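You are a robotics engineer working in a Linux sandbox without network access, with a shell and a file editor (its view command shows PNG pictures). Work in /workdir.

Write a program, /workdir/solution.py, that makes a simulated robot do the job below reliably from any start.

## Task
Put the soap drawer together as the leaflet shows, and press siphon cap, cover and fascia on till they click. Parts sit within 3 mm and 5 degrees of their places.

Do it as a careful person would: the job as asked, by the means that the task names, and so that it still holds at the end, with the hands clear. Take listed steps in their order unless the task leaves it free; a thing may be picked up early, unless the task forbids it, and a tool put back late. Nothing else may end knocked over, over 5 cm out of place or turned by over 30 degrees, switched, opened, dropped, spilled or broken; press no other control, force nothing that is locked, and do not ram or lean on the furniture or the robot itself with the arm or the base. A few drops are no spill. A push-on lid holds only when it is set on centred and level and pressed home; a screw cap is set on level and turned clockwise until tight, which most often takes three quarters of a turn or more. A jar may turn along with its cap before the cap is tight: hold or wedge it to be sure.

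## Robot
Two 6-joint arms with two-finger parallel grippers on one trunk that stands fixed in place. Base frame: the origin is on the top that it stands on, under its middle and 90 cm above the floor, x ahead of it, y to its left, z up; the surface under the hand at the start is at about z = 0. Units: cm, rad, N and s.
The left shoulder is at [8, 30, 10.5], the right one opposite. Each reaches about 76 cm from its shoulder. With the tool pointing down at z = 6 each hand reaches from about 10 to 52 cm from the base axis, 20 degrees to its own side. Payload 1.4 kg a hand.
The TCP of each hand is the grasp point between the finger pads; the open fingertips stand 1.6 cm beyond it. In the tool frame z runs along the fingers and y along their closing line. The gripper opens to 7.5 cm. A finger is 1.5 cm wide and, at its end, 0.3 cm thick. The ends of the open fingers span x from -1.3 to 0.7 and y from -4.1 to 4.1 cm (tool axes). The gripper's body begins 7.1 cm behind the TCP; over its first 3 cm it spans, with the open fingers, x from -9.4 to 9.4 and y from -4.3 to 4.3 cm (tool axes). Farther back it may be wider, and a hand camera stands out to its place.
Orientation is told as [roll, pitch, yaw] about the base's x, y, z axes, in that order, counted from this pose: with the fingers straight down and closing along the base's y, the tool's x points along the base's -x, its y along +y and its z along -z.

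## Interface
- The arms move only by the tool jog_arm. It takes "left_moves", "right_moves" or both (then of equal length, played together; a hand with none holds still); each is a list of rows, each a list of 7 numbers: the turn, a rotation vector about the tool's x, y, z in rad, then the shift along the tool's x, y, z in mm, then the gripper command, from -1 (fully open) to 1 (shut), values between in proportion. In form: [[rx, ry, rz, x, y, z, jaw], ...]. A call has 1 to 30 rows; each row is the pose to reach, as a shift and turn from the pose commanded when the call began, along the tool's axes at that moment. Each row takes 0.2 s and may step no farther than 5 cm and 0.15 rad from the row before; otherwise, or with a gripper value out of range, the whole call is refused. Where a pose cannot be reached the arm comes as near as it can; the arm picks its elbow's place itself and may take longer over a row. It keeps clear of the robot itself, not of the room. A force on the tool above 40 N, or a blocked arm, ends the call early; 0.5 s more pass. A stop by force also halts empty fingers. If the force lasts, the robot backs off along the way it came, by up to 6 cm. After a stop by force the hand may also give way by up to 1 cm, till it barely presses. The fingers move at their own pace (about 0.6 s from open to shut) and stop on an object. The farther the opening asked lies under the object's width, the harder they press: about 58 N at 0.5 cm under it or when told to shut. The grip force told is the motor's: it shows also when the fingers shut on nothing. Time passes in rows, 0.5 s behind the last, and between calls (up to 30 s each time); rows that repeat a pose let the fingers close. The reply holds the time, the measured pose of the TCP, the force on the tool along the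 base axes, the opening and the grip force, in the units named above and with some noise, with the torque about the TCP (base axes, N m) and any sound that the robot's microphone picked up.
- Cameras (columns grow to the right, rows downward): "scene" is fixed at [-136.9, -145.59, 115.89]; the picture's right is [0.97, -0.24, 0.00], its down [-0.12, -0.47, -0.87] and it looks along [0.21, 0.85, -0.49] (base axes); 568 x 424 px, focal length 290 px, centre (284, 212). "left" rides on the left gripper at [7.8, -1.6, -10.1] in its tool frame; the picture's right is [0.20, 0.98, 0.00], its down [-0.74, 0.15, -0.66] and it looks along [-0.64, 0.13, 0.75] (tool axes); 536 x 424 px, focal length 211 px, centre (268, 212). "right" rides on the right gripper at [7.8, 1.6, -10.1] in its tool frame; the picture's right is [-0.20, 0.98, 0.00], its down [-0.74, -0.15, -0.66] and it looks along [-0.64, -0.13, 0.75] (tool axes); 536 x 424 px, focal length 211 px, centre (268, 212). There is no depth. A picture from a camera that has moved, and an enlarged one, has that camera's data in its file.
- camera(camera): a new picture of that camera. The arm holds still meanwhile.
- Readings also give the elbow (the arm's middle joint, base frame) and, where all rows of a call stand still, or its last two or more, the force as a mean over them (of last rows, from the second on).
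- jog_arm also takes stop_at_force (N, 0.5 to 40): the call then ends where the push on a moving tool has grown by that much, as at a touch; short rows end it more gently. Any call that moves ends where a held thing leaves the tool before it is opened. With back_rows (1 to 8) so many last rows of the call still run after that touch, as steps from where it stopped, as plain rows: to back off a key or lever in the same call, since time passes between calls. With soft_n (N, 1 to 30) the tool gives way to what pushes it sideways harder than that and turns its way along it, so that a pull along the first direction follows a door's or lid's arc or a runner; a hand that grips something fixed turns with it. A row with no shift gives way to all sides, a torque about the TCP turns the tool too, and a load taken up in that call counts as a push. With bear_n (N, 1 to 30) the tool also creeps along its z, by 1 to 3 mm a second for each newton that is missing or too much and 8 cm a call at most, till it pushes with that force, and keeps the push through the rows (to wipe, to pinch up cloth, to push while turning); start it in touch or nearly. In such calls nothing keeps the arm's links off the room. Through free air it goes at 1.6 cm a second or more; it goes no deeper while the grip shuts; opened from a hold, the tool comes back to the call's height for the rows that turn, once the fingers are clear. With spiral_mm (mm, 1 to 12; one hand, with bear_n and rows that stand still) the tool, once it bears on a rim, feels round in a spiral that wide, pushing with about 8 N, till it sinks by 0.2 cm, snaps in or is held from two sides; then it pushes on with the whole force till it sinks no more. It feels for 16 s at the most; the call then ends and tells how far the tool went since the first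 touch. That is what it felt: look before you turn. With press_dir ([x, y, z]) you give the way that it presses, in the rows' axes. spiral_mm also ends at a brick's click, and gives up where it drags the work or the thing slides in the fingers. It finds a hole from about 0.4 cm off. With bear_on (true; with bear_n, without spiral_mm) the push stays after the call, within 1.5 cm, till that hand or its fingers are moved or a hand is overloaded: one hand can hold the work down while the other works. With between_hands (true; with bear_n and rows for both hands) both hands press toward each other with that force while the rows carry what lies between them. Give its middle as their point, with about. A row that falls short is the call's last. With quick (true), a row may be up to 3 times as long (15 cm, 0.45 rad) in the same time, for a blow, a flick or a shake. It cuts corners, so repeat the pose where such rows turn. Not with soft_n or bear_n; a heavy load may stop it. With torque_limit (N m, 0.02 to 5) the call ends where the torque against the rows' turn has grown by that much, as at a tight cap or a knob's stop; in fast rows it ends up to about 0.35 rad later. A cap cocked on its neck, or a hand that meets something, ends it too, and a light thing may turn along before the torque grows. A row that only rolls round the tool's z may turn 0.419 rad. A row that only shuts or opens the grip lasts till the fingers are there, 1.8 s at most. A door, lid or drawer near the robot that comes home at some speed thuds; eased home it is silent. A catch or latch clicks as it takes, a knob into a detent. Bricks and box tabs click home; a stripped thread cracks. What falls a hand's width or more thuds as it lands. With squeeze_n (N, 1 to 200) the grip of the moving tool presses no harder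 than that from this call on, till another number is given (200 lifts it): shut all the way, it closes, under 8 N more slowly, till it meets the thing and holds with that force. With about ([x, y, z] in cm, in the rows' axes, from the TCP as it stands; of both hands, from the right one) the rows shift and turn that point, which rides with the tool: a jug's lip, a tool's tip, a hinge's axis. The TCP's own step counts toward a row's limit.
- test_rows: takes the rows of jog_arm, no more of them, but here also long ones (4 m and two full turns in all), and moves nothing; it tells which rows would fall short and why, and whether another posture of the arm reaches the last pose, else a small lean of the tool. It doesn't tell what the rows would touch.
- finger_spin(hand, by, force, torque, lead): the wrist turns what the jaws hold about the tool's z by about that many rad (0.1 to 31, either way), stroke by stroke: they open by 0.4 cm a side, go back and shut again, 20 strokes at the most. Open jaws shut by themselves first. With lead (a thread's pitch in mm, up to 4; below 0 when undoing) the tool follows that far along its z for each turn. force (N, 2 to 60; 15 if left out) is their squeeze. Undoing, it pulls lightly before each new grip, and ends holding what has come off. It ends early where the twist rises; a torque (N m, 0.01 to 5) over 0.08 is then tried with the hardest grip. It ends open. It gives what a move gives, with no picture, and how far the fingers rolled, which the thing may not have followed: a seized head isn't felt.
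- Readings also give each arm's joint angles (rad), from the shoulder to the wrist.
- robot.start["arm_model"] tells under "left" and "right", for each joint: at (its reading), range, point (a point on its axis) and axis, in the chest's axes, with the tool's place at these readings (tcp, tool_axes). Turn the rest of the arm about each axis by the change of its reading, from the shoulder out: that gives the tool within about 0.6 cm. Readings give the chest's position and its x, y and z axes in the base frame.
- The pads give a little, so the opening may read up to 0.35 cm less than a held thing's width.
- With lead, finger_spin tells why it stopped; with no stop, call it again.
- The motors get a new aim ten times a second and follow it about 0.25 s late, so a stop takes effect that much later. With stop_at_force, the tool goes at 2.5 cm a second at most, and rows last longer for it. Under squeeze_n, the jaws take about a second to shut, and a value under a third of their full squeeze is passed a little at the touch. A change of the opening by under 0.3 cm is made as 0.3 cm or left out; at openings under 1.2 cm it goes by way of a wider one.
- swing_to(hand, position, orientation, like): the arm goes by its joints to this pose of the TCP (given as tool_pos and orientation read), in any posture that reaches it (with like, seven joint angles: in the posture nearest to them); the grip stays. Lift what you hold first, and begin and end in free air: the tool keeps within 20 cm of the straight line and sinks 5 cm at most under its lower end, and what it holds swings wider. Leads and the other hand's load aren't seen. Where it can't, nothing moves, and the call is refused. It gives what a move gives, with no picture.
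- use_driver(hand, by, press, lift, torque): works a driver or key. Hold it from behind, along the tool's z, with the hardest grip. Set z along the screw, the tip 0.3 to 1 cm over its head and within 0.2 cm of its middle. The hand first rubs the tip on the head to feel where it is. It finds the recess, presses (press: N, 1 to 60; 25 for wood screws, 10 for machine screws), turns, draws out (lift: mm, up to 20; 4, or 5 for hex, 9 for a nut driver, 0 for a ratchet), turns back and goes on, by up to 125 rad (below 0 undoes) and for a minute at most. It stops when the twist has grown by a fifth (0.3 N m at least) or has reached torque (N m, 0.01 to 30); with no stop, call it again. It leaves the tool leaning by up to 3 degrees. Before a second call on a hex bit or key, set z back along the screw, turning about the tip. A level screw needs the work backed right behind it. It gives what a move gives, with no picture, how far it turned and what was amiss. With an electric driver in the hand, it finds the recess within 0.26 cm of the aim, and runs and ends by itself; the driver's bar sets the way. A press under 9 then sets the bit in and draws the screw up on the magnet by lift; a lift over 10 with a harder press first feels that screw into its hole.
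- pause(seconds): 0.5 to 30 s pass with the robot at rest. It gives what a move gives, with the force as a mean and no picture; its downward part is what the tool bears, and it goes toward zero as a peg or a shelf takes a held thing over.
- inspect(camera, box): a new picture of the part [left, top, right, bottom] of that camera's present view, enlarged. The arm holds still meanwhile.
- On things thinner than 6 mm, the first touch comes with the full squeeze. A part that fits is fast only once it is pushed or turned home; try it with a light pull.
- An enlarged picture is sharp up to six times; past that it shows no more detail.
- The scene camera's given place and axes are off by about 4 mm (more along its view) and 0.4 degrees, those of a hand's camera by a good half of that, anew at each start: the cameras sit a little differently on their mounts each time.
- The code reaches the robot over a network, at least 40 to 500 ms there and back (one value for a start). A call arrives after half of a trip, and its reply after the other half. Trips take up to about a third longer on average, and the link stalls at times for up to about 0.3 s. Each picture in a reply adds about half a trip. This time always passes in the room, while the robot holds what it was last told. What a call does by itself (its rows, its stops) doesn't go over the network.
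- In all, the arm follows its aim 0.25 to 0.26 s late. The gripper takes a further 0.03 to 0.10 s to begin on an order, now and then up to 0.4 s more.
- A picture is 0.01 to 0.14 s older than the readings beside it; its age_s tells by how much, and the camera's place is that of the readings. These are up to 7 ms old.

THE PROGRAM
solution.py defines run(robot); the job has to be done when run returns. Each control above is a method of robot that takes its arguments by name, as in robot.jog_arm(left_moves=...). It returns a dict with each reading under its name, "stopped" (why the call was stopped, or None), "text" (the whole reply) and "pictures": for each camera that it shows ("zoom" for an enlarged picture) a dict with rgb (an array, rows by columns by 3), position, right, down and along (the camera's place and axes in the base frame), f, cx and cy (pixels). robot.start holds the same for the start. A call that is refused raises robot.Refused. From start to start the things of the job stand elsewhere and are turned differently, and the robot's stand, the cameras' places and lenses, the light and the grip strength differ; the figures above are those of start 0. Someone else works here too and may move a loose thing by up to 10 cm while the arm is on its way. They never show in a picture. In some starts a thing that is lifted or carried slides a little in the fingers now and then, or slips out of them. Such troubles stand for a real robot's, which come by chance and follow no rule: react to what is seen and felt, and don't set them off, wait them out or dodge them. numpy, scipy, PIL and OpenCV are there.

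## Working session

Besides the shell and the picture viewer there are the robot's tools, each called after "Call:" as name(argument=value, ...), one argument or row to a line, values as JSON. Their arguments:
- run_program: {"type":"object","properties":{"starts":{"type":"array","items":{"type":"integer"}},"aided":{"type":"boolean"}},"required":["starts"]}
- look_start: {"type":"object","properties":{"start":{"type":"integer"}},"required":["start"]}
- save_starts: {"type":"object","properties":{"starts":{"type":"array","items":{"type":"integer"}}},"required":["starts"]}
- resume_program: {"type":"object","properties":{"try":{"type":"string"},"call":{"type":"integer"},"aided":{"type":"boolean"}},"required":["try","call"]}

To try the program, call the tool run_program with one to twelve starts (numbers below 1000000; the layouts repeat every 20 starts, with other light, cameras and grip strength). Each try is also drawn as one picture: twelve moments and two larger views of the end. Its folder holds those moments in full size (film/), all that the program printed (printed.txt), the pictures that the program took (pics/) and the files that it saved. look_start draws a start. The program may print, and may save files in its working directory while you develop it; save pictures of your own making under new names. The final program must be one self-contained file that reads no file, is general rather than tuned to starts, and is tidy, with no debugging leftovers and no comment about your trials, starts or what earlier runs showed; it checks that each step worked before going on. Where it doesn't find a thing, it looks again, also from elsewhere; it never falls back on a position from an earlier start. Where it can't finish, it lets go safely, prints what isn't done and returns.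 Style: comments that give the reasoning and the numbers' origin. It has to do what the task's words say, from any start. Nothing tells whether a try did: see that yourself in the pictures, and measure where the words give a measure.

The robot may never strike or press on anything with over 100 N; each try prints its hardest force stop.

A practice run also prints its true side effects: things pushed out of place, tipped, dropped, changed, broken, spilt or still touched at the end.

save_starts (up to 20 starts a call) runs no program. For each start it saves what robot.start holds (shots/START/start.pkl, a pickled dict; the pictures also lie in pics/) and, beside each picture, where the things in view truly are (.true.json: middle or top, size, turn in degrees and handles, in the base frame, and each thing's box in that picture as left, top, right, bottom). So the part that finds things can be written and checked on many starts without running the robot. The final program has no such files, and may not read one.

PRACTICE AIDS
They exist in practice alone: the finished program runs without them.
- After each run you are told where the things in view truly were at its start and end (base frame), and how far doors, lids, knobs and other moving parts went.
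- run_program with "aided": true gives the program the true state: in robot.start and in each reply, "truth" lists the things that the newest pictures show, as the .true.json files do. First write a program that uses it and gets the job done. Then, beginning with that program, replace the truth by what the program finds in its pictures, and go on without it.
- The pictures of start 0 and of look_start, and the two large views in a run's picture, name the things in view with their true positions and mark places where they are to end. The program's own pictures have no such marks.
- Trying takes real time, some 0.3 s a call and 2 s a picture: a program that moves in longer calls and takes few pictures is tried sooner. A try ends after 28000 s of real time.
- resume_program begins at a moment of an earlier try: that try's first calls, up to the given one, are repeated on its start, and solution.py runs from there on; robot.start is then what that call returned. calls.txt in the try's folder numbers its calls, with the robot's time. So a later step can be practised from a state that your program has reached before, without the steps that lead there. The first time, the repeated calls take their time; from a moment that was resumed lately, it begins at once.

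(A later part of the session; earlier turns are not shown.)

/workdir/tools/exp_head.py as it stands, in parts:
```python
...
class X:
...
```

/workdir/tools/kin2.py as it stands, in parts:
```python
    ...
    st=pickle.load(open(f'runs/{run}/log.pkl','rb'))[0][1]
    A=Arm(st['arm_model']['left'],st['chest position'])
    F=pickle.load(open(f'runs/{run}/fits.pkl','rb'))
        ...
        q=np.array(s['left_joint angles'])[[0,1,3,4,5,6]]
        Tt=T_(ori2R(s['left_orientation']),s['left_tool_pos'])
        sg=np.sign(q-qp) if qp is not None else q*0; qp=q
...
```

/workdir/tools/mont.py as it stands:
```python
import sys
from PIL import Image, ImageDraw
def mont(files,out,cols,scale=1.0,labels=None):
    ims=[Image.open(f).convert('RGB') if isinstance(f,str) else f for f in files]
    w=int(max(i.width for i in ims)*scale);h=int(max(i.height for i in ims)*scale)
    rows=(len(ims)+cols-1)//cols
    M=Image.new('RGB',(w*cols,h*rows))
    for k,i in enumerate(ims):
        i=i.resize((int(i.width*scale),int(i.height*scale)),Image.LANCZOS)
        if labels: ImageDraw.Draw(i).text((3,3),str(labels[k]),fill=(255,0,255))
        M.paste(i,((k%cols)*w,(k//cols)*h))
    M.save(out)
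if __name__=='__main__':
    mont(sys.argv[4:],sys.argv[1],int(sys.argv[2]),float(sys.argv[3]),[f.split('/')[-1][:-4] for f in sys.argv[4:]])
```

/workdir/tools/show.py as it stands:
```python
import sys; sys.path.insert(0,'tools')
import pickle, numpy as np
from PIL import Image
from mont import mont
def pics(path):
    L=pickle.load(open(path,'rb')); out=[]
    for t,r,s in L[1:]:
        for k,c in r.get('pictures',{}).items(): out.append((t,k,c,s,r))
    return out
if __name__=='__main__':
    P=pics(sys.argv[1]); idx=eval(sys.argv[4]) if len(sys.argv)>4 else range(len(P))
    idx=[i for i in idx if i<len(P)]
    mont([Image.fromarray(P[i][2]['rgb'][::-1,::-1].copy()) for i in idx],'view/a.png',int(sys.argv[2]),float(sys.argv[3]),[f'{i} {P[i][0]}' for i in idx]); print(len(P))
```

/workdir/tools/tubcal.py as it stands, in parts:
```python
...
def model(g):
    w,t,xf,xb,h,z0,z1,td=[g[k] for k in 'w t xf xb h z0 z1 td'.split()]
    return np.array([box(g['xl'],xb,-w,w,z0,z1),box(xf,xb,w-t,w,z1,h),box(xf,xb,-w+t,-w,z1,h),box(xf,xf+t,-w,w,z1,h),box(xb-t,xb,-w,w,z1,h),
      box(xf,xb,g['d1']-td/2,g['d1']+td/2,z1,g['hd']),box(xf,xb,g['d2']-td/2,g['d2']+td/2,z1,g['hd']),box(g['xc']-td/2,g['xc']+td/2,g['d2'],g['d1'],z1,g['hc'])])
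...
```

View /workdir/view/a.png

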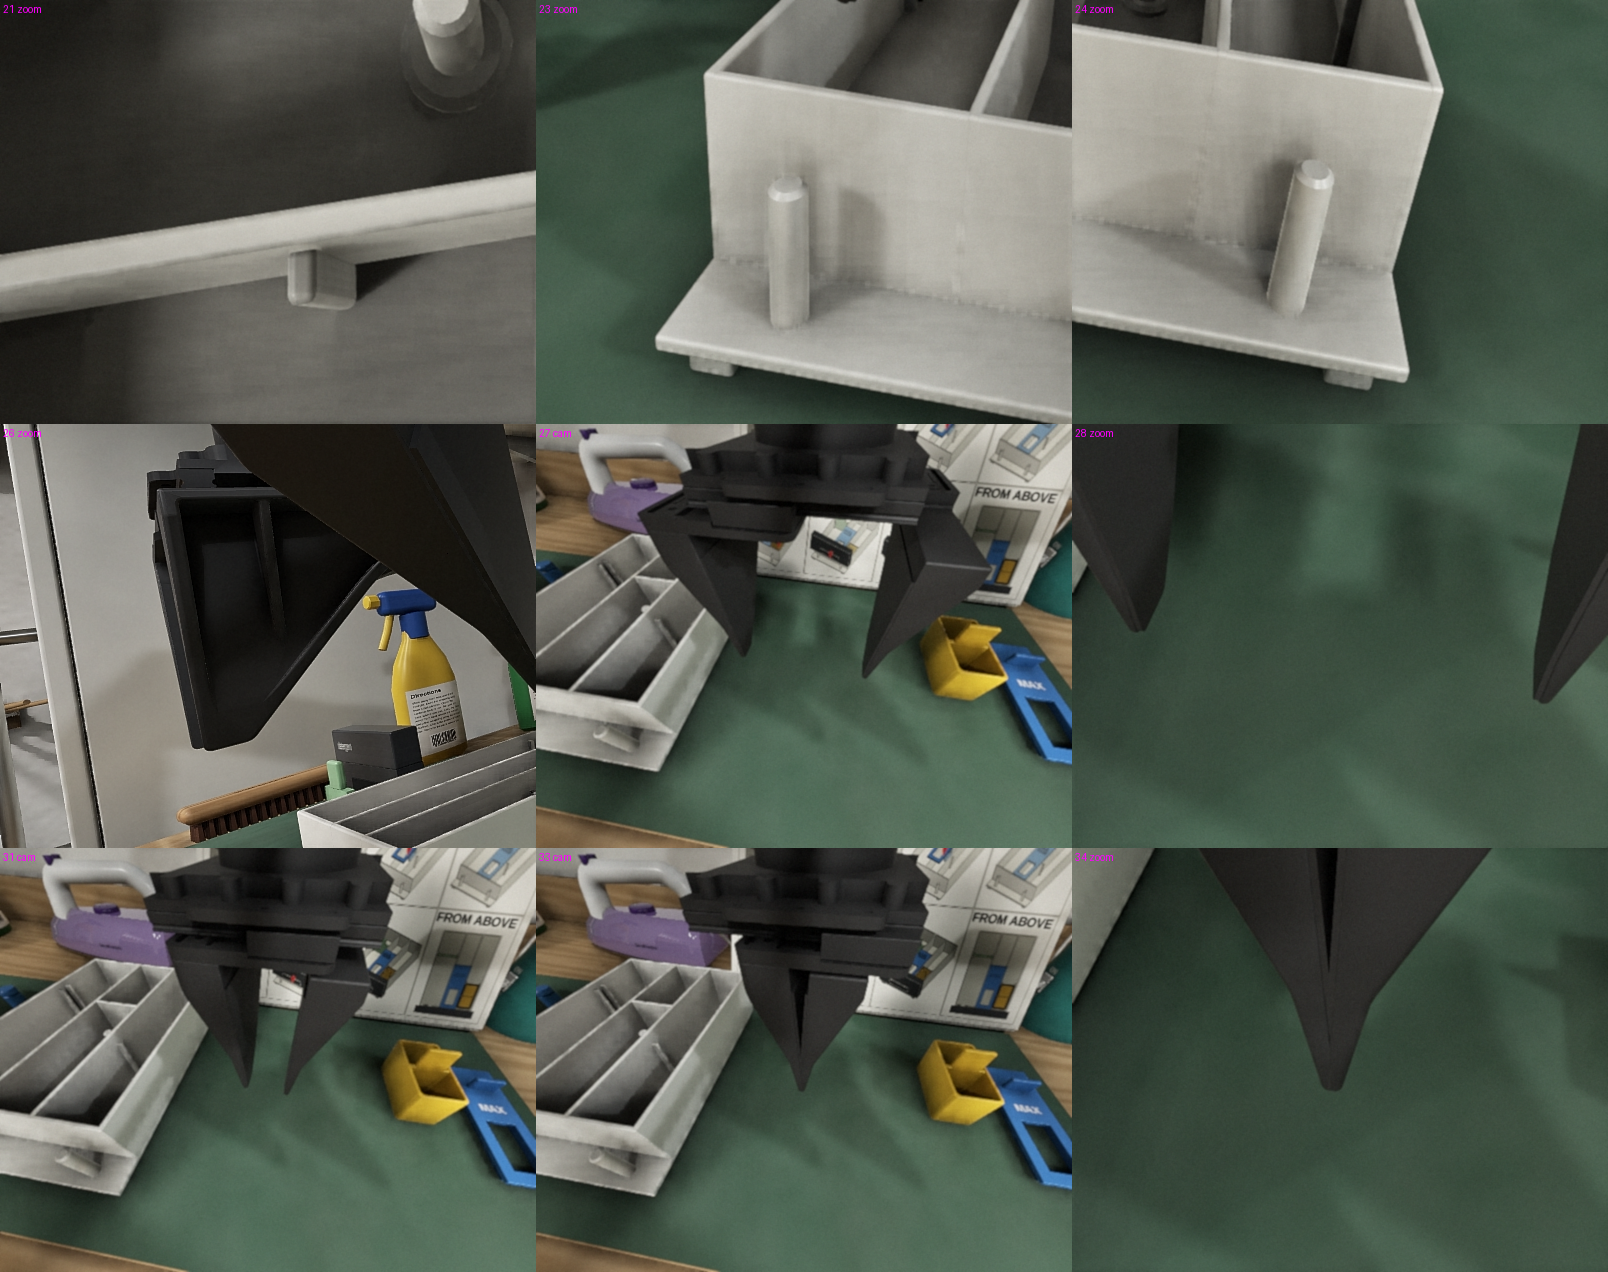

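```bash
mkdir -p /workdir/src; cd /workdir; cat > src/a_head.py <<'E'
"""Assemble the soap drawer: siphon cap, cover, gate, bleach insert, fascia (the leaflet's order).

The arms' readings are degrees off, and the fits leave about a millimetre of play, so nothing is
placed by dead reckoning. The outlines of known shapes are fitted to the hand cameras' pictures;
the held part and the tub are seen in the same picture, and the hand is steered by their offset.
Units: cm, rad, N. A pose is a 4 x 4 matrix.
"""
import itertools

import cv2
import numpy as np
from scipy.optimize import least_squares
from scipy.spatial import ConvexHull
from scipy.spatial.transform import Rotation

# ---------------------------------------------------------------------------------- poses

DOWN = np.diag([-1.0, 1.0, -1.0])  # the tool's axes at orientation [0, 0, 0]


def pose(shift=(0, 0, 0), turn=(0, 0, 0)):
    """Pose from a shift and a rotation vector or matrix."""
    out = np.eye(4)
    turn = np.asarray(turn, float)
    out[:3, :3] = turn if turn.ndim == 2 else cv2.Rodrigues(turn)[0]
    out[:3, 3] = shift
    return out


def inv(a):
    return pose(-a[:3, :3].T @ a[:3, 3], a[:3, :3].T)


def apply(a, points):
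    return np.asarray(points, float) @ a[:3, :3].T + a[:3, 3]


def turn_of(a):
    return Rotation.from_matrix(a[:3, :3]).as_rotvec()


def twist(a):
    """Shift and rotation vector of a pose, as six numbers."""
    return np.r_[a[:3, 3], turn_of(a)]


def yaw_of(a):
    return np.arctan2(a[1, 0] - a[0, 1], a[0, 0] + a[1, 1])


def raised(a, height):
    return pose((0, 0, height)) @ a


def unit(v):
    return v / (np.linalg.norm(v, axis=-1, keepdims=True) + 1e-12)


E
cat > src/b_shape.py <<'E'
# ---------------------------------------------------------------------------------- shapes

def box(x0, x1, y0, y1, z0, z1, r=0.0):
    """A convex piece is its corners and the radius by which they are padded (rounded edges)."""
    return np.array(list(itertools.product((x0 + r, x1 - r), (y0 + r, y1 - r), (z0 + r, z1 - r)))), r


def drum(x, y, profile):
    """An upright round piece from (radius, height) pairs."""
    a = np.arange(32) * np.pi / 16
    return np.concatenate([np.c_[x + r * np.cos(a), y + r * np.sin(a), 0 * a + z] for r, z in profile]), 0.0


class Shape:
    """A union of convex pieces."""

    def __init__(self, pieces):
        self.pieces = pieces
        planes = [np.unique(ConvexHull(v).equations.round(6), axis=0) - (0, 0, 0, r) for v, r in pieces]
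        self.first = np.cumsum([0] + [len(p) for p in planes[:-1]])
        self.planes = np.concatenate(planes)
        self.low = np.min([v.min(0) - r for v, r in pieces], axis=0)
        self.high = np.max([v.max(0) + r for v, r in pieces], axis=0)
        self.middle = (self.low + self.high) / 2
        self.corners = np.array(list(itertools.product(*zip(self.low, self.high))))

    def entry(self, seen, rays, grow=0.0):
        """How far each ray of a camera goes till it enters each piece; seen: pose in that camera."""
        normals = self.planes[:, :3] @ seen[:3, :3].T
        slope = rays @ normals.T + 1e-12
        far = (normals @ seen[:3, 3] - self.planes[:, 3] + grow) / slope
        enter = np.maximum.reduceat(np.where(slope < 0, far, -np.inf), self.first, axis=1)
        leave = np.minimum.reduceat(np.where(slope > 0, far, np.inf), self.first, axis=1)
        return np.where((enter < leave) & (leave > 0), enter, np.inf)

    def outline(self, seen, picture, others=(), inner=False):
        """Visible points on the outline (camera frame), with the outward normals in the picture.

        others: (shape, pose in the camera) of what may hide it. inner: also edges that stand
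        before other pieces of the same shape.
        """
        points, outward, owner = [], [], []
        for k, (corners, r) in enumerate(self.pieces):
            v = apply(seen, corners)
            if v[:, 2].min() < 0.5:
                continue
            a = v[cv2.convexHull((v[:, :2] / v[:, 2:]).astype(np.float32), returnPoints=False)[:, 0]]
            b = np.roll(a, -1, axis=0)
            side = unit(np.cross(a, b))
            side *= -np.sign(side @ v.mean(0))[:, None]
            # One point every 4 pixels or so.
            ends = np.r_[0, np.cumsum(np.linalg.norm(np.cross(unit(a), unit(b)), axis=1))] * picture.f / 4
            along = np.arange(0.5, ends[-1])
            edge = np.searchsorted(ends, along) - 1
            part = ((along - ends[edge]) / np.diff(ends)[edge])[:, None]
            points.append(a[edge] + part * (b - a)[edge] + r * side[edge])
            outward.append(side[edge])
            owner.append(np.full(len(edge), k))
        if not points:
            return np.zeros((0, 3)), np.zeros((0, 2))
        points, outward, owner = map(np.concatenate, (points, outward, owner))
        keep = picture.holds(points, 5)
        points, outward, owner = points[keep], outward[keep], owner[keep]
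        far = np.linalg.norm(points, axis=1)
        # A ray just beside a real edge runs on freely; at a seam it meets the next piece at once.
        beside = unit(points + 0.08 * outward)
        own = self.entry(seen, beside)
        own[np.arange(len(owner)), owner] = np.inf
        keep = own.min(1, initial=np.inf) > (far + 0.4 if inner else 1e6)
        for shape, at in others:
            keep &= shape.entry(at, unit(points), 0.1).min(1, initial=np.inf) > far - 0.15
        return points[keep], unit(outward[keep, :2])

    def mask(self, seen, picture):
        out = np.zeros(picture.rgb.shape[:2], np.uint8)
        for corners, _ in self.pieces:
            v = apply(seen, corners)
            if v[:, 2].min() > 0.5:
                hull = cv2.convexHull(np.clip(picture.project(v) * 4, -3e4, 3e4).astype(np.int32))
                cv2.fillConvexPoly(out, hull, 1, shift=2)
        return out > 0


E
cat > src/d_vision.py <<'E'
# ---------------------------------------------------------------------------------- pictures

def ramp(value, low, high):
    return np.clip((value - low) / (high - low), 0, 1)


class Picture:
    def __init__(self, data):
        self.rgb = cv2.GaussianBlur(data["rgb"].astype(np.float32), (0, 0), 0.7)
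        self.f = data["f"]
        self.centre = np.array([data["cx"], data["cy"]]) - 0.5  # pixel indices name pixel centres
        self.size = np.array(self.rgb.shape[1::-1])
        self.cues = {}

    def project(self, points):
        return self.centre + self.f * points[..., :2] / np.maximum(points[..., 2:], 1e-3)

    def ray(self, pixel):
        return unit(np.r_[(np.asarray(pixel) - self.centre) / self.f, 1])

    def holds(self, points, margin=0):
        at = self.project(points)
        return ((at > margin) & (at < self.size - 1 - margin)).all(-1)

    def cue(self, colour):
        """From 0 to 1: how well each pixel has that colour. Ratios of channels hardly change with the light."""
        if colour not in self.cues:
            r, g, b = np.log(cv2.GaussianBlur(self.rgb, (0, 0), 0.8) + 8).transpose(2, 0, 1)
            green = np.minimum(g - r, g - b + 0.06)
            if colour == "blue":
                out = ramp(b - r, 0.35, 0.75) * ramp(b - g, 0.0, 0.2)
            elif colour == "yellow":
                out = ramp(g - b, 0.55, 0.9) * ramp(r - g, -0.1, 0.0)
            elif colour == "green":
                out = ramp(green, 0.05, 0.15) * ramp(b - g, 0.1, 0.0)
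            elif colour == "mint":  # the board's hue, but about twice as bright
                board = np.median(g[green > 0.15]) if (green > 0.15).any() else 4.4
                out = ramp(green, 0.03, 0.12) * ramp(b - g, 0.1, 0.0) * ramp(g - board, 0.1, 0.5)
            else:  # black
                out = ramp(g - (r + b) / 2, 0.16, 0.06) * ramp(r - b, 0.3, 0.15) * ramp(g, 5.1, 4.6) * ramp(b - r, 0.6, 0.4)
            self.cues[colour] = out.astype(np.float32)
        return self.cues[colour]

    def edges(self, at, normals, reach, colour):
        """Distance along each normal to the edge of a thing of that colour, and how clear it is."""
        steps = np.arange(-reach - 2, reach + 2.01, 0.5)
        line = at[:, None] + steps[None, :, None] * normals[:, None]
        across = normals[:, None, ::-1] * (1, -1)

        def sample(image):
            return sum(cv2.remap(image, (line + k * across).astype(np.float32), None, cv2.INTER_CUBIC,
                                 borderMode=cv2.BORDER_REPLICATE) for k in (-1.5, 0, 1.5)) / 3

        rgb = sample(self.rgb)
        drop = rgb[:, 3:-5] - rgb[:, 5:-3]
        if colour == "white":  # the rim is brighter than what lies behind it
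            sharp = drop.mean(2)
            clear = ramp(sharp, 1.5, 12)
        else:
            sharp = np.linalg.norm(drop, axis=2)
            cue = sample(self.cue(colour))
            clear = ramp(sharp, 1.5, 8) * ramp(cue[:, :-8] - cue[:, 8:], 0.03, 0.35)
        steps = steps[4:-4]
        before, here, after = sharp[:, :-2], sharp[:, 1:-1], sharp[:, 2:]
        score = clear[:, 1:-1] * ((here > before) & (here >= after))
        best = (score * np.abs(here) ** 0.3 * np.exp(-(steps[1:-1] / reach) ** 2)).argmax(1)
        pick = np.arange(len(at)), best
        bend = np.minimum(before[pick] - 2 * here[pick] + after[pick], -1e-6)
        return steps[best + 1] + np.clip((before[pick] - after[pick]) / (4 * bend), -0.3, 0.3), score[pick]


def fit(pictures, shape, colour, seen, spread, slack, others=(), prior=None):
    """Fit a shape's outline to pictures from one camera pose.

    seen: first guess of its pose in the camera, good to about slack cm. prior (or that guess) is
    believed within spread, six deviations along and about the shape's axes at its middle.
    Returns the pose, the share of the outline that lies on an edge, and the number of such points.
    """
    middle = pose(shape.middle)
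    prior = (seen if prior is None else prior) @ middle
    share, count = 0.0, 0
    for level in (1.0, 0.7, 0.45, 0.25, 0.12, 0.0, 0.0):
        found = []
        for picture in pictures:
            points, normals = shape.outline(seen, picture, others, inner=colour == "white")
            if len(points):
                reach = np.ceil(np.clip(level * slack * picture.f / np.median(points[:, 2]), 2, 40))
                at = picture.project(points)
                offset, clear = picture.edges(at, normals, reach, colour)
                line = np.einsum("ij,ij->i", at - picture.centre, normals) + offset
                found.append(np.c_[apply(inv(seen @ middle), points), normals * picture.f, line, clear, 0 * line + reach])
        if not found:
            return seen, 0.0, 0
        found = np.concatenate(found)
        local, normals, (line, clear, reach) = found[:, :3], found[:, 3:5], found[:, 5:].T
        now = seen @ middle
        for _ in range(4):
            points = apply(now, local)
            reading = np.einsum("ij,ij->i", points[:, :2], normals) / points[:, 2]
            slope = np.c_[normals, -reading] / points[:, 2:] @ now[:3, :3]
            slope = np.c_[slope, np.cross(local, slope)]
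            miss = line - reading
            # Neighbouring points err alike, so each counts as good to only 1.5 pixels.
            weight = clear / (1 + (miss / (reach / 4)) ** 2) / 1.5 ** 2
            belief = 1 / np.square(spread)
            step = np.linalg.solve(slope.T * weight @ slope + np.diag(belief),
                                   slope.T @ (weight * miss) + belief * twist(inv(now) @ prior))
            now = now @ pose(step[:3], step[3:])
        seen = now @ inv(middle)
        count = int(((np.abs(miss) < 1.0) & (clear > 0.2)).sum())
        share = count / len(miss)
    return seen, share, count


E
cat > tools/cal2.py <<'E'
import sys; sys.path.insert(0,'tools')
exec(''.join(open(f'src/{n}.py').read() for n in ('a_head','b_shape','d_vision')))
import pickle
from scipy.spatial import cKDTree
from show import pics
from mont import mont
from PIL import Image
np.set_printoptions(linewidth=200,suppress=True,precision=3)
def camT(c): return pose(c['position'],Rotation.from_matrix(np.stack([c['right'],c['down'],c['along']],1)).as_matrix())
def toolT(s,h): return pose(s[h+'_tool_pos'],Rotation.from_euler('xyz',s[h+'_orientation']).as_matrix()@DOWN)
def draw(c,items,sc=1.5,others=()):
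    pic=Picture(c); im=cv2.resize(c['rgb'],None,fx=sc,fy=sc,interpolation=cv2.INTER_CUBIC)
    for sh,T in items:
        pts,n=sh.outline(T,pic,others,inner=True)
        for u in (pic.project(pts)+.5)*sc-.5: im[int(round(u[1])),int(round(u[0]))]=(255,0,0)
    return Image.fromarray(im[::-1,::-1].copy())
def geofit(groups,Ts,g,free,model,colour,reach=(4,3,2,2),others=None,dof=6,inner=False):
    """groups: lists of Pictures that share a camera pose"""
    for R in reach:
        sh=model(g); meas=[]
        for gi,(G,T) in enumerate(zip(groups,Ts)):
            for p in G:
                pts,n=sh.outline(T,p,others[gi] if others else (),inner=inner)
                if len(pts)==0: continue
                at=p.project(pts); off,cl=p.edges(at,n,R,colour); k=cl>.2
                meas.append((gi,p,at[k]+off[k,None]*n[k],n[k],cl[k]))
        def res(sh,Ts,only=None):
            out=[]
            for gi,p,m,n0,w in meas:
                if only is not None and gi!=only: out.append(None); continue
                pts,n=sh.outline(Ts[gi],p,(),inner=inner); at=p.project(pts)
                j=cKDTree(np.c_[at,n*20]).query(np.c_[m,n0*20])[1]
                out.append(((at[j]-m)*n[j]).sum(1))
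            return out
        r0=res(sh,Ts); w=np.concatenate([m[4] for m in meas]); cols=[]
        def col(r1,e): return np.concatenate([np.clip((a-b)/e,-1e4,1e4)*(np.abs(a-b)<1.5) if a is not None else 0*b for a,b in zip(r1,r0)])
        for a in free: cols.append(col(res(model({**g,a:g[a]+.005}),Ts),.005))
        for gi in range(len(Ts)):
            for k in range(dof):
                d=np.zeros(6); d[k]=e=.005 if k<3 else .0005
                cols.append(col(res(sh,[T@pose(d[:3],d[3:]) for T in Ts],gi),e))
        J=np.array(cols).T; r=np.concatenate(r0); x=np.zeros(J.shape[1])
        for it in range(6):
            W=w/(1+((r+J@x)/(R/5))**2); H=J.T*W@J+np.eye(len(x))*3; x=-np.linalg.solve(H,J.T@(W*r))
        for i,a in enumerate(free): g[a]+=x[i]
        for gi in range(len(Ts)):
            d=np.zeros(6); d[:dof]=x[len(free)+dof*gi:][:dof]; Ts[gi]=Ts[gi]@pose(d[:3],d[3:])
    sd=np.sqrt(np.diag(np.linalg.inv(H)))
    print('med',np.median(np.abs(r+J@x)).round(3),len(r),{a:f'{g[a]:.3f}~{sd[i]:.3f}' for i,a in enumerate(free)})
    return g,Ts
E
cat > tools/fingcal.py <<'E'
from cal2 import *
P=pics('runs/006_start7/log.pkl')
Ms=[inv(toolT(P[i][3],'left'))@camT(P[i][2]) for i in range(27,35)]
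M=np.mean(Ms,0); print(M); M[:3,:3]=Rotation.from_matrix(M[:3,:3]).as_matrix()
def tri(name,obs):
    # obs: (pic, u, v in the rotated picture, side)
    def f(X): return np.concatenate([Picture(P[i][2]).project(apply(inv(M),[X[0],s*(P[i][3]['left_opening']/2+X[1])+X[3],X[2]]))-(535-u,423-v) for i,u,v,s in obs]+[[X[3]*1]])
    r=least_squares(f,[0,0,0.,0]); print(name,r.x.round(2),r.fun.round(1))
tri('tip',[(28,68,207,1),(28,470,278,-1),(34,256,242,1),(34,266,243,-1)])
tri('knee',[(34,221,149,1),(34,300,153,-1),(28,0,110,1)])
tri('base',[(27,456,146,-1),(31,370,136,-1),(33,332,130,-1)])
mont([Image.fromarray(np.uint8(255*(P[i][2]['rgb'][::-1,::-1]/255)**.5)) for i in (27,30,29,32)],'view/a.png',2,1.5)
E
python3 tools/fingcal.py
```

```text
[[  0.203  -0.739  -0.642   7.883]
 [  0.979   0.154   0.132  -1.648]
 [  0.001  -0.656   0.755 -10.038]
 [  0.      0.      0.      1.   ]]
tip [ 0.89  0.09  1.22 -0.08] [ 0.1 -0.5  0.2 -0.8 -0.2  1.1 -0.1  0.3 -0.1]
knee [ 1.01  0.62 -1.59 -0.11] [-0.6  4.   0.7 -4.4 -0.1  0.5 -0.1]
base [ 0.98  2.43 -6.48 -0.  ] [-0.5  1.5  1.1  0.4 -0.6 -1.9 -0. ]
```

View /workdir/view/a.png

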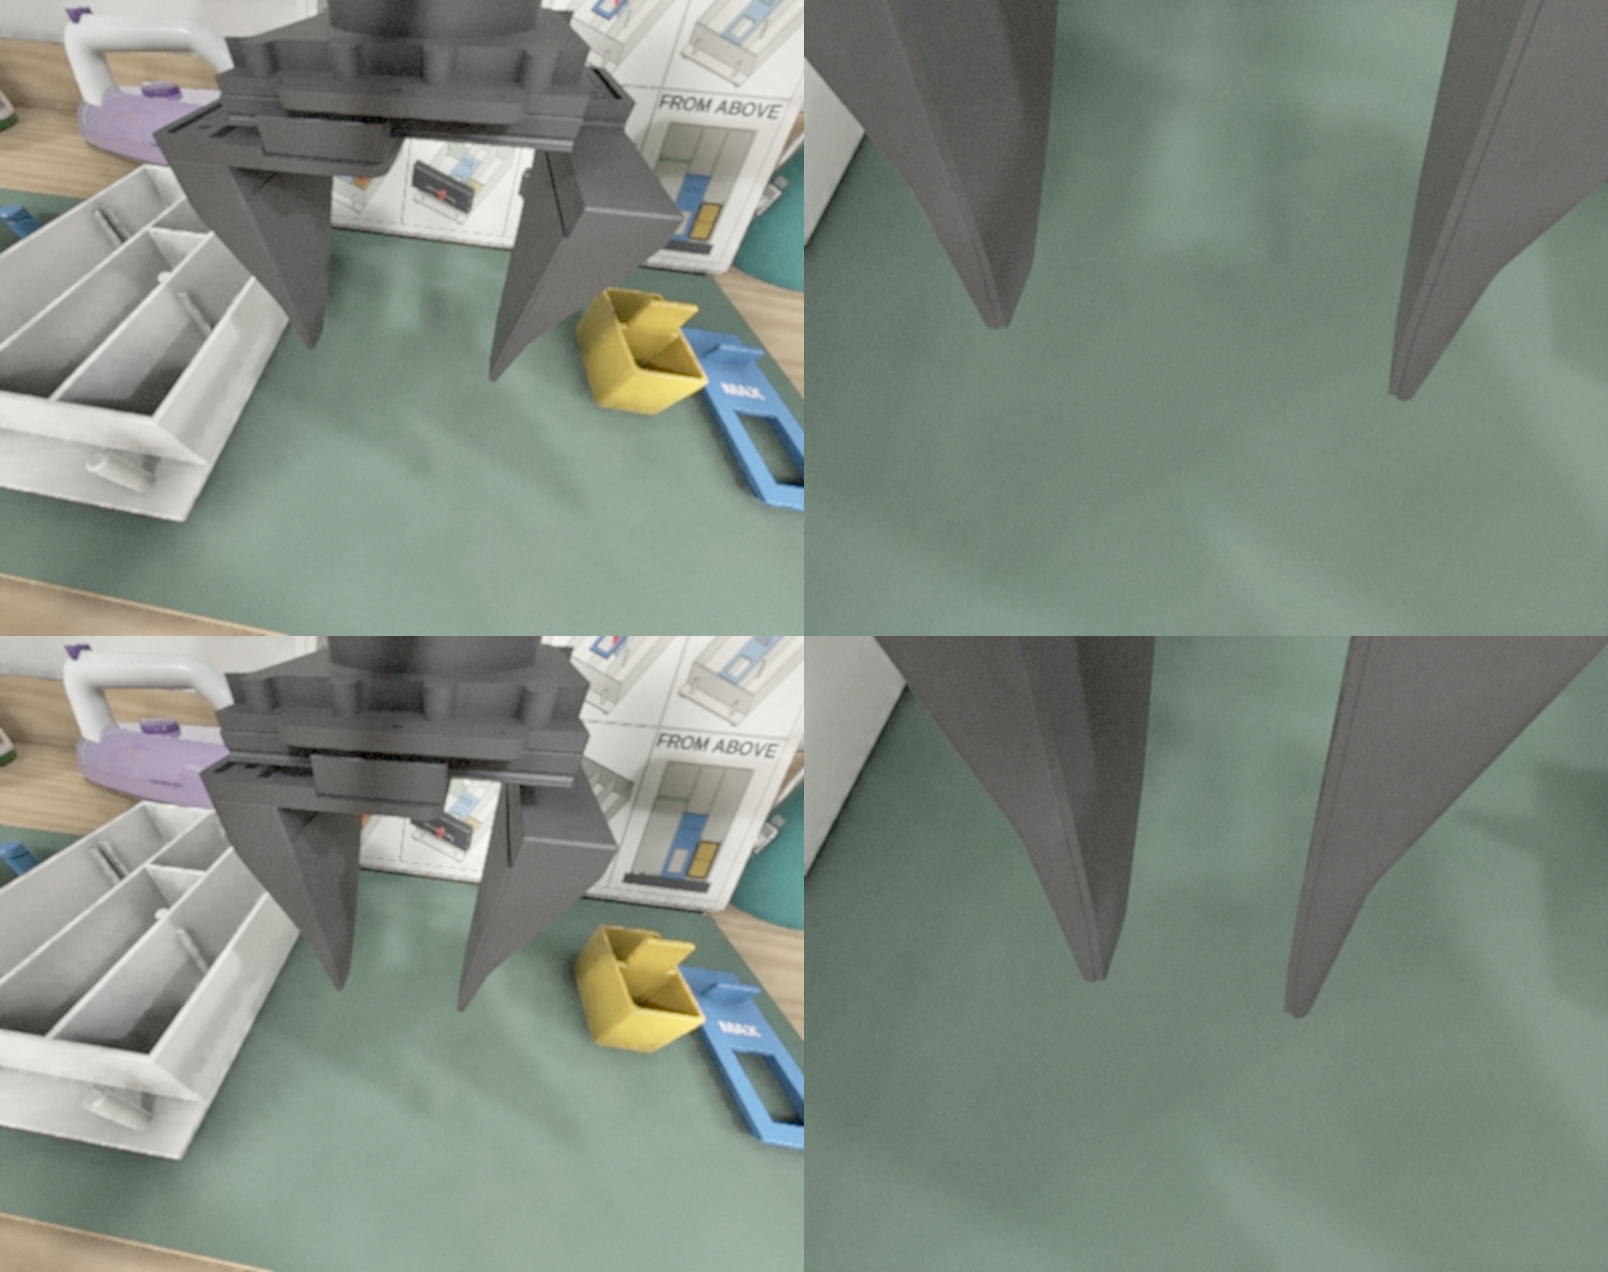

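```bash
cd /workdir; python3 - <<'E'
s=open('tools/cal2.py').read()
s=s.replace("pts,n=sh.outline(T,p,others[gi]","pts,n=(sh(p) if callable(sh) else sh).outline(T,p,others[gi]").replace("pts,n=sh.outline(Ts[gi],p,()","pts,n=(sh(p) if callable(sh) else sh).outline(Ts[gi],p,()")
open('tools/cal2.py','w').write(s)
E
cat > tools/fingcal2.py <<'E'
from cal2 import *
P=pics('runs/006_start7/log.pkl')
Ms=[inv(toolT(P[i][3],'left'))@camT(P[i][2]) for i in range(27,35)]
M=np.mean(Ms,0); M[:3,:3]=Rotation.from_matrix(M[:3,:3]).as_matrix()
g=dict(x0=-.85,t0=.2,zk=-1.3,xk=-2.6,xkn=.78,tk=.6,zb=-6.2,xb=-5.5,xbn=.8,tb=2.45,xn=.7)
def fingers(g,op):
    cuts=[(1.6,g['x0'],g['xn'],g['t0']),(g['zk'],g['xk'],g['xkn'],g['tk']),(g['zb'],g['xb'],g['xbn'],g['tb'])]
    return Shape([(np.array([(x,s*(op/2+y),z) for z,x0,x1,t in cuts[k:k+2] for x in (x0,x1) for y in (0,t)]),0.) for s in (1,-1) for k in (0,1)])
ps=[]
for i in (27,28,29,30,31,32,34):
    p=Picture(P[i][2]); p.opening=P[i][3]['left_opening']; ps.append(p)
T=inv(M)@pose((.2,-.08,-.35))
body=(Shape([box(-6,3,-9,9,-12,-5.6)]),T)
for _ in range(2):
    g,(T,)=geofit([ps],[T],g,['x0','t0','zk','xk','xkn','tk','xb','xbn','tb'],lambda g:(lambda p:fingers(g,p.opening)),'black',reach=(8,5,3,2),dof=3,others=[[body]])
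print((M@T)[:3,3])
mont([draw(P[i][2],[(fingers(g,P[i][3]['left_opening']),T)],1) for i in (27,28,30,32,33,34)],'view/a.png',3)
E
python3 tools/fingcal2.py
```

```text
med 0.243 729 {'x0': '-0.417~0.025', 't0': '0.279~0.006', 'zk': '-1.051~0.033', 'xk': '-2.646~0.040', 'xkn': '0.707~0.019', 'tk': '0.746~0.012', 'xb': '-5.500~0.577', 'xbn': '1.080~0.045', 'tb': '2.484~0.032'}
med 0.225 745 {'x0': '-0.422~0.025', 't0': '0.275~0.006', 'zk': '-1.057~0.030', 'xk': '-2.662~0.038', 'xkn': '0.682~0.016', 'tk': '0.761~0.009', 'xb': '-5.500~0.577', 'xbn': '1.100~0.037', 'tb': '2.487~0.024'}
[ 0.128 -0.023 -0.272]
```

View /workdir/view/a.png

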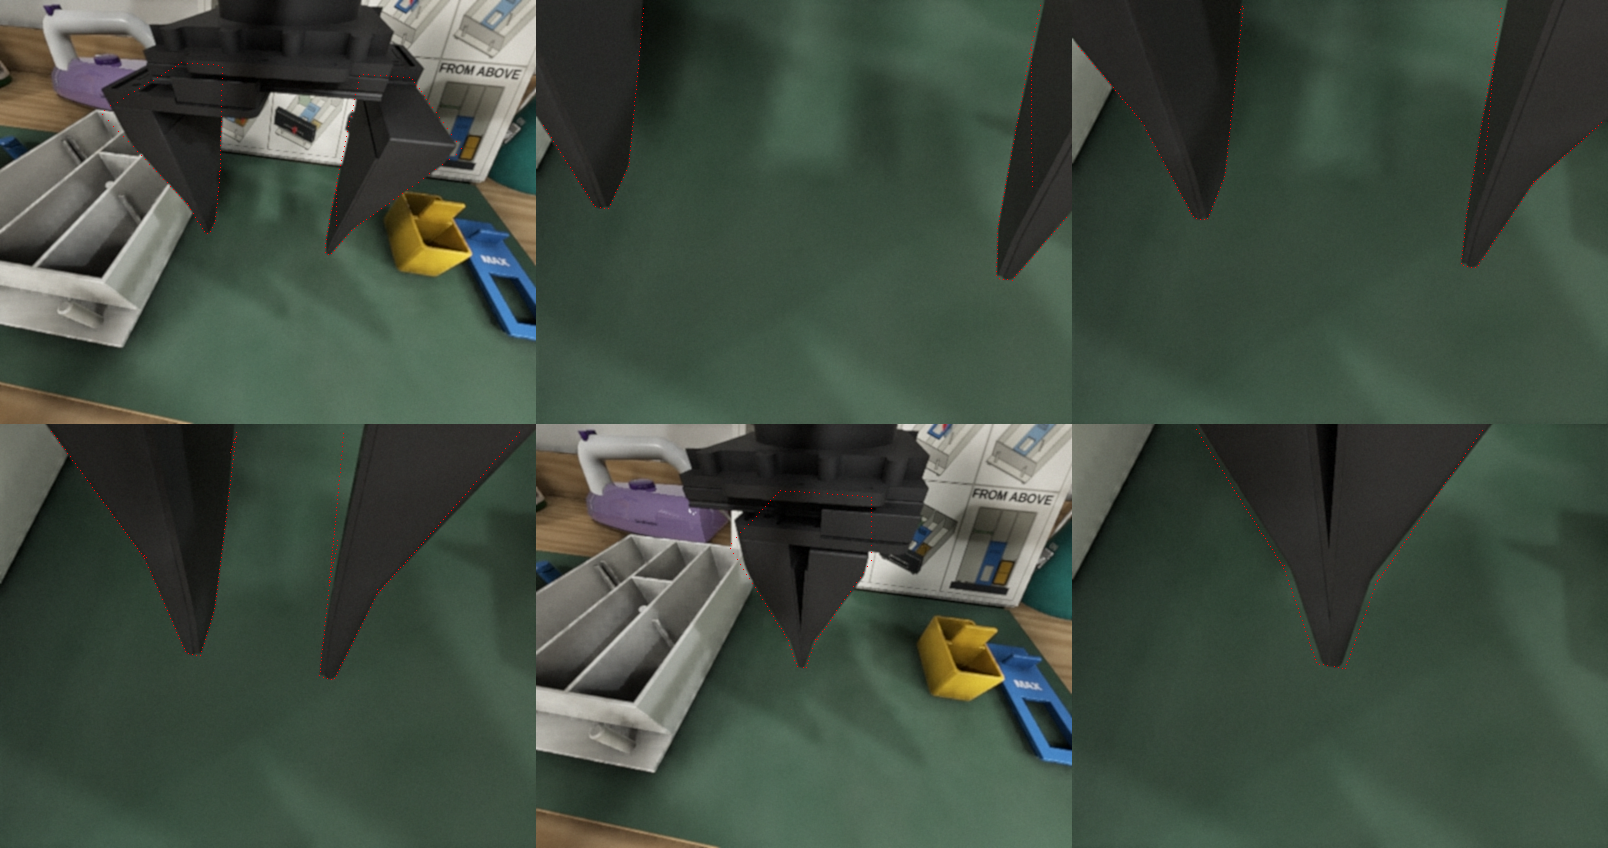

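```bash
cd /workdir; cat >> src/b_shape.py <<'E'
def tube(x, y, corner, z0, z1, r=0.0):
    """An upright piece, 2x by 2y, with rounded corners."""
    a = np.linspace(0, np.pi / 2, 5)
    arc = np.c_[x - corner + (corner - r) * np.cos(a), y - corner + (corner - r) * np.sin(a)]
    return np.array([(*(p * s), z) for s in itertools.product((1, -1), repeat=2) for p in arc
                     for z in (z0 + r, z1 - r)]), r


def fingers(opening, whole=True):
    """The gripper in its tool frame, as measured from its outline; whole=False: the tips only."""
    cuts = [(1.6, -0.42, 0.7, 0.28), (-1.05, -2.66, 0.69, 0.75), (-6.2, -5.5, 1.1, 2.5)]  # z, x from, x to, thickness
    pieces = [(np.array([(x, side * (opening / 2 + y), z) for z, x0, x1, thick in cuts[k:k + 2]
                         for x in (x0, x1) for y in (0, thick)]), 0.0)
              for side in (1, -1) for k in range(1 + whole)]
    return Shape(pieces + [box(-6.0, 1.5, -7.0, 7.0, -9.0, -5.9)] * whole)


E
cat > tools/partcal.py <<'E'
from cal2 import *
P=pics('runs/004_start4/log.pkl')
MOD=dict(
 cap=(dict(r=.85,h=3.9,c=.17,ch=.17,cb=.03),lambda g:Shape([drum(0,0,[(g['r']-g['cb'],0),(g['r'],g['cb']),(g['r'],g['h']-g['ch']),(g['r']-g['c'],g['h'])])]),'blue',(40.5,33),[[21,22],[18,20],[16,17]],['r','c','cb']),
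 gate=(dict(t=.25,w=2.7,h=5.0,tw=1.2,H=6.8,r=.15,tt=.25),lambda g:Shape([box(-g['t'],g['t'],-g['w'],g['w'],0,g['h']),box(-g['tt'],g['tt'],-g['tw'],g['tw'],g['h']-.2,g['H'],g['r'])]),'mint',(30.5,36),[[16,17],[18,19]],['t','h','tw','H','tt']),
 fascia=(dict(t=1.1,w=8.5,h=7.4,r=.1),lambda g:Shape([box(-g['t'],g['t'],-g['w'],g['w'],0,g['h'],g['r'])]),'black',(36.5,47.5),[[23,24],[25,26]],['t','h']),
 cover=(dict(l=6.,w=2.3,z0=.8,z1=1.1,a=-5.,b=-.8,ww=1.3,tx=3.3,tt=.25,tw=1.4,H=2.6),lambda g:Shape([box(-g['l'],g['a'],-g['w'],g['w'],g['z0'],g['z1']),box(g['b'],g['l'],-g['w'],g['w'],g['z0'],g['z1']),
    box(-g['l'],g['l'],g['ww'],g['w'],g['z0'],g['z1']),box(-g['l'],g['l'],-g['w'],-g['ww'],g['z0'],g['z1']),box(g['tx']-g['tt'],g['tx']+g['tt'],-g['tw'],g['tw'],g['z1']-.2,g['H'],.15)]),'blue',(34.5,-22.5),[[27,28,29],[30,31],[33,34,35]],['w','z0','a','b','ww']),
 insert=(dict(l=3.5,w=2.,c=.4,h=4.6,tt=.15,tw=1.2,H=6.6),lambda g:Shape([tube(g['l'],g['w'],g['c'],0,g['h'],.1),box(-g['tt'],g['tt'],-g['tw'],g['tw'],g['h']-.2,g['H'],.1)]),'yellow',(36.5,-15),[[27,29,28],[30,32]],['w','c','h','tt','tw','H']))
def grab(pic,Tc,sh,colour,xy,others):
    m=(pic.cue(colour)>.5)&~others[0][0].mask(others[0][1],pic)
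    n,lab,stats,cen=cv2.connectedComponentsWithStats(m.astype(np.uint8))
    want=pic.project(apply(inv(Tc),[*xy,.9+sh.middle[2]])); best=None
    for k in range(1,n):
        if stats[k,4]<100 or np.linalg.norm(cen[k]-want)>70: continue
        d=Tc[:3,:3]@pic.ray(cen[k]); p=Tc[:3,3]+d*(.9+sh.middle[2]-Tc[2,3])/d[2]; W=pose((p[0],p[1],.9))
        T,s,c=fit([pic],sh,colour,inv(Tc)@W,[3,3,2,.06,.06,.1],1.0,others)
        if best is None or c>best[2]: best=(T,s,c)
    return best
if __name__=='__main__':
  ims=[];OUT={}
  for name,(g,model,colour,xy,groups,free) in MOD.items():
    Ts=[];Gs=[];Os=[]
    for G in groups:
        c=P[G[0]][2];h=P[G[0]][1]; Tc=camT(c); M=inv(toolT(P[G[0]][3],h))@Tc
        if h=='left': Tc=pose(Tc[:3,3]+[-.3,-.3,-.6],cv2.Rodrigues(-np.radians([1.5,4.3,2.3]))[0]@Tc[:3,:3])
        oth=[(fingers(7.7),inv(M))]
        ps=[Picture(P[i][2]) for i in G]
        T,s,n=grab(ps[0],Tc,model(g),colour,xy,oth); T,s2,n2=fit(ps,model(g),colour,T,[3,3,3,.06,.06,.1],.3,oth)
        W=camT(c)@T; print(name,G,round(s,2),n,round(s2,2),n2,W[:3,3],np.degrees(turn_of(W)))
        Ts.append(T);Gs.append(ps);Os.append(oth)
    g,Ts=geofit(Gs,Ts,g,free,model,colour,reach=(8,6,4,3,2,2),others=Os)
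    for G,T in zip(groups,Ts):
        W=camT(P[G[0]][2])@T; print('   ',W[:3,3],np.degrees(turn_of(W)))
        ims.append(draw(P[G[1]][2],[(model(g),T)],1))
    OUT[name]=(g,groups,Ts)
  pickle.dump(OUT,open('tools/parts.pkl','wb'))
  mont(ims,'view/a.png',3)
E
python3 tools/partcal.py
```

```text
cap [21, 22] 1.0 22 0.98 139 [39.931 32.8    0.91 ] [-1.116  3.616  2.273]
cap [18, 20] 1.0 10 0.83 45 [39.954 32.954 -0.215] [-0.416  5.3    2.81 ]
cap [16, 17] 0.89 16 0.96 49 [39.904 33.003  0.388] [-1.468  3.861  2.423]
med 0.112 234 {'r': '0.855~0.012', 'c': '0.093~0.016', 'cb': '0.070~0.098'}
    [39.961 32.804  0.795] [-1.146  4.553  3.785]
    [39.958 32.947 -0.239] [-1.175  4.307 -0.635]
    [39.974 32.994  0.293] [-1.911  2.404 -0.831]
gate [16, 17] 0.55 23 0.5 106 [30.156 35.663  1.648] [ 0.076 -2.744  3.123]
gate [18, 19] 0.89 32 0.75 131 [29.806 35.626  0.456] [-0.853  3.679  1.819]
med 0.089 337 {'t': '0.256~0.009', 'h': '3.639~0.058', 'tw': '1.297~0.007', 'H': '5.673~0.085', 'tt': '0.161~0.014'}
    [29.887 35.598  2.247] [-1.619  4.13   2.358]
    [29.844 35.769  1.996] [-1.135  4.292  2.209]
fascia [23, 24] 0.99 77 0.96 226 [36.301 46.515  0.73 ] [-1.755  3.281  2.561]
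fascia [25, 26] 0.69 52 0.68 136 [35.994 41.197 -0.196] [-4.23   5.702  2.028]
med 0.146 408 {'t': '1.053~0.026', 'h': '7.356~0.068'}
    [36.208 46.517  0.808] [-1.898  4.328  2.467]
    [36.12  41.648  0.328] [-6.128  5.486  2.481]
cover [27, 28, 29] 0.93 124 0.9 684 [ 33.893 -22.355   1.165] [ 0.472  2.542 -0.087]
cover [30, 31] 0.88 138 0.93 578 [ 33.771 -22.711   1.136] [ 0.533  3.208 -0.04 ]
cover [33, 34, 35] 0.77 95 0.85 597 [ 34.126 -22.504   1.195] [ 0.199  2.981 -0.306]
med 0.095 2018 {'w': '2.297~0.003', 'z0': '0.777~0.015', 'a': '-5.002~0.006', 'b': '-0.582~0.006', 'ww': '1.308~0.005'}
    [ 33.892 -22.353   1.178] [ 0.53   2.644 -0.1  ]
    [ 33.772 -22.711   1.141] [ 0.541  3.246 -0.038]
    [ 34.124 -22.51    1.193] [ 0.29   2.909 -0.27 ]
insert [27, 29, 28] 1.0 42 0.81 209 [ 36.308 -14.722   0.703] [-0.319  0.246 -0.687]
insert [30, 32] 0.91 50 0.84 184 [ 35.938 -14.803   0.778] [ 3.774  2.743 -0.424]
med 0.144 435 {'w': '2.037~0.008', 'c': '0.476~0.034', 'h': '4.263~0.046', 'tt': '0.170~0.015', 'tw': '1.805~0.047', 'H': '5.997~0.074'}
    [ 36.015 -14.724   1.369] [ 1.877  1.949 -0.157]
    [ 35.855 -14.99    1.179] [2.24  4.194 0.554]
```

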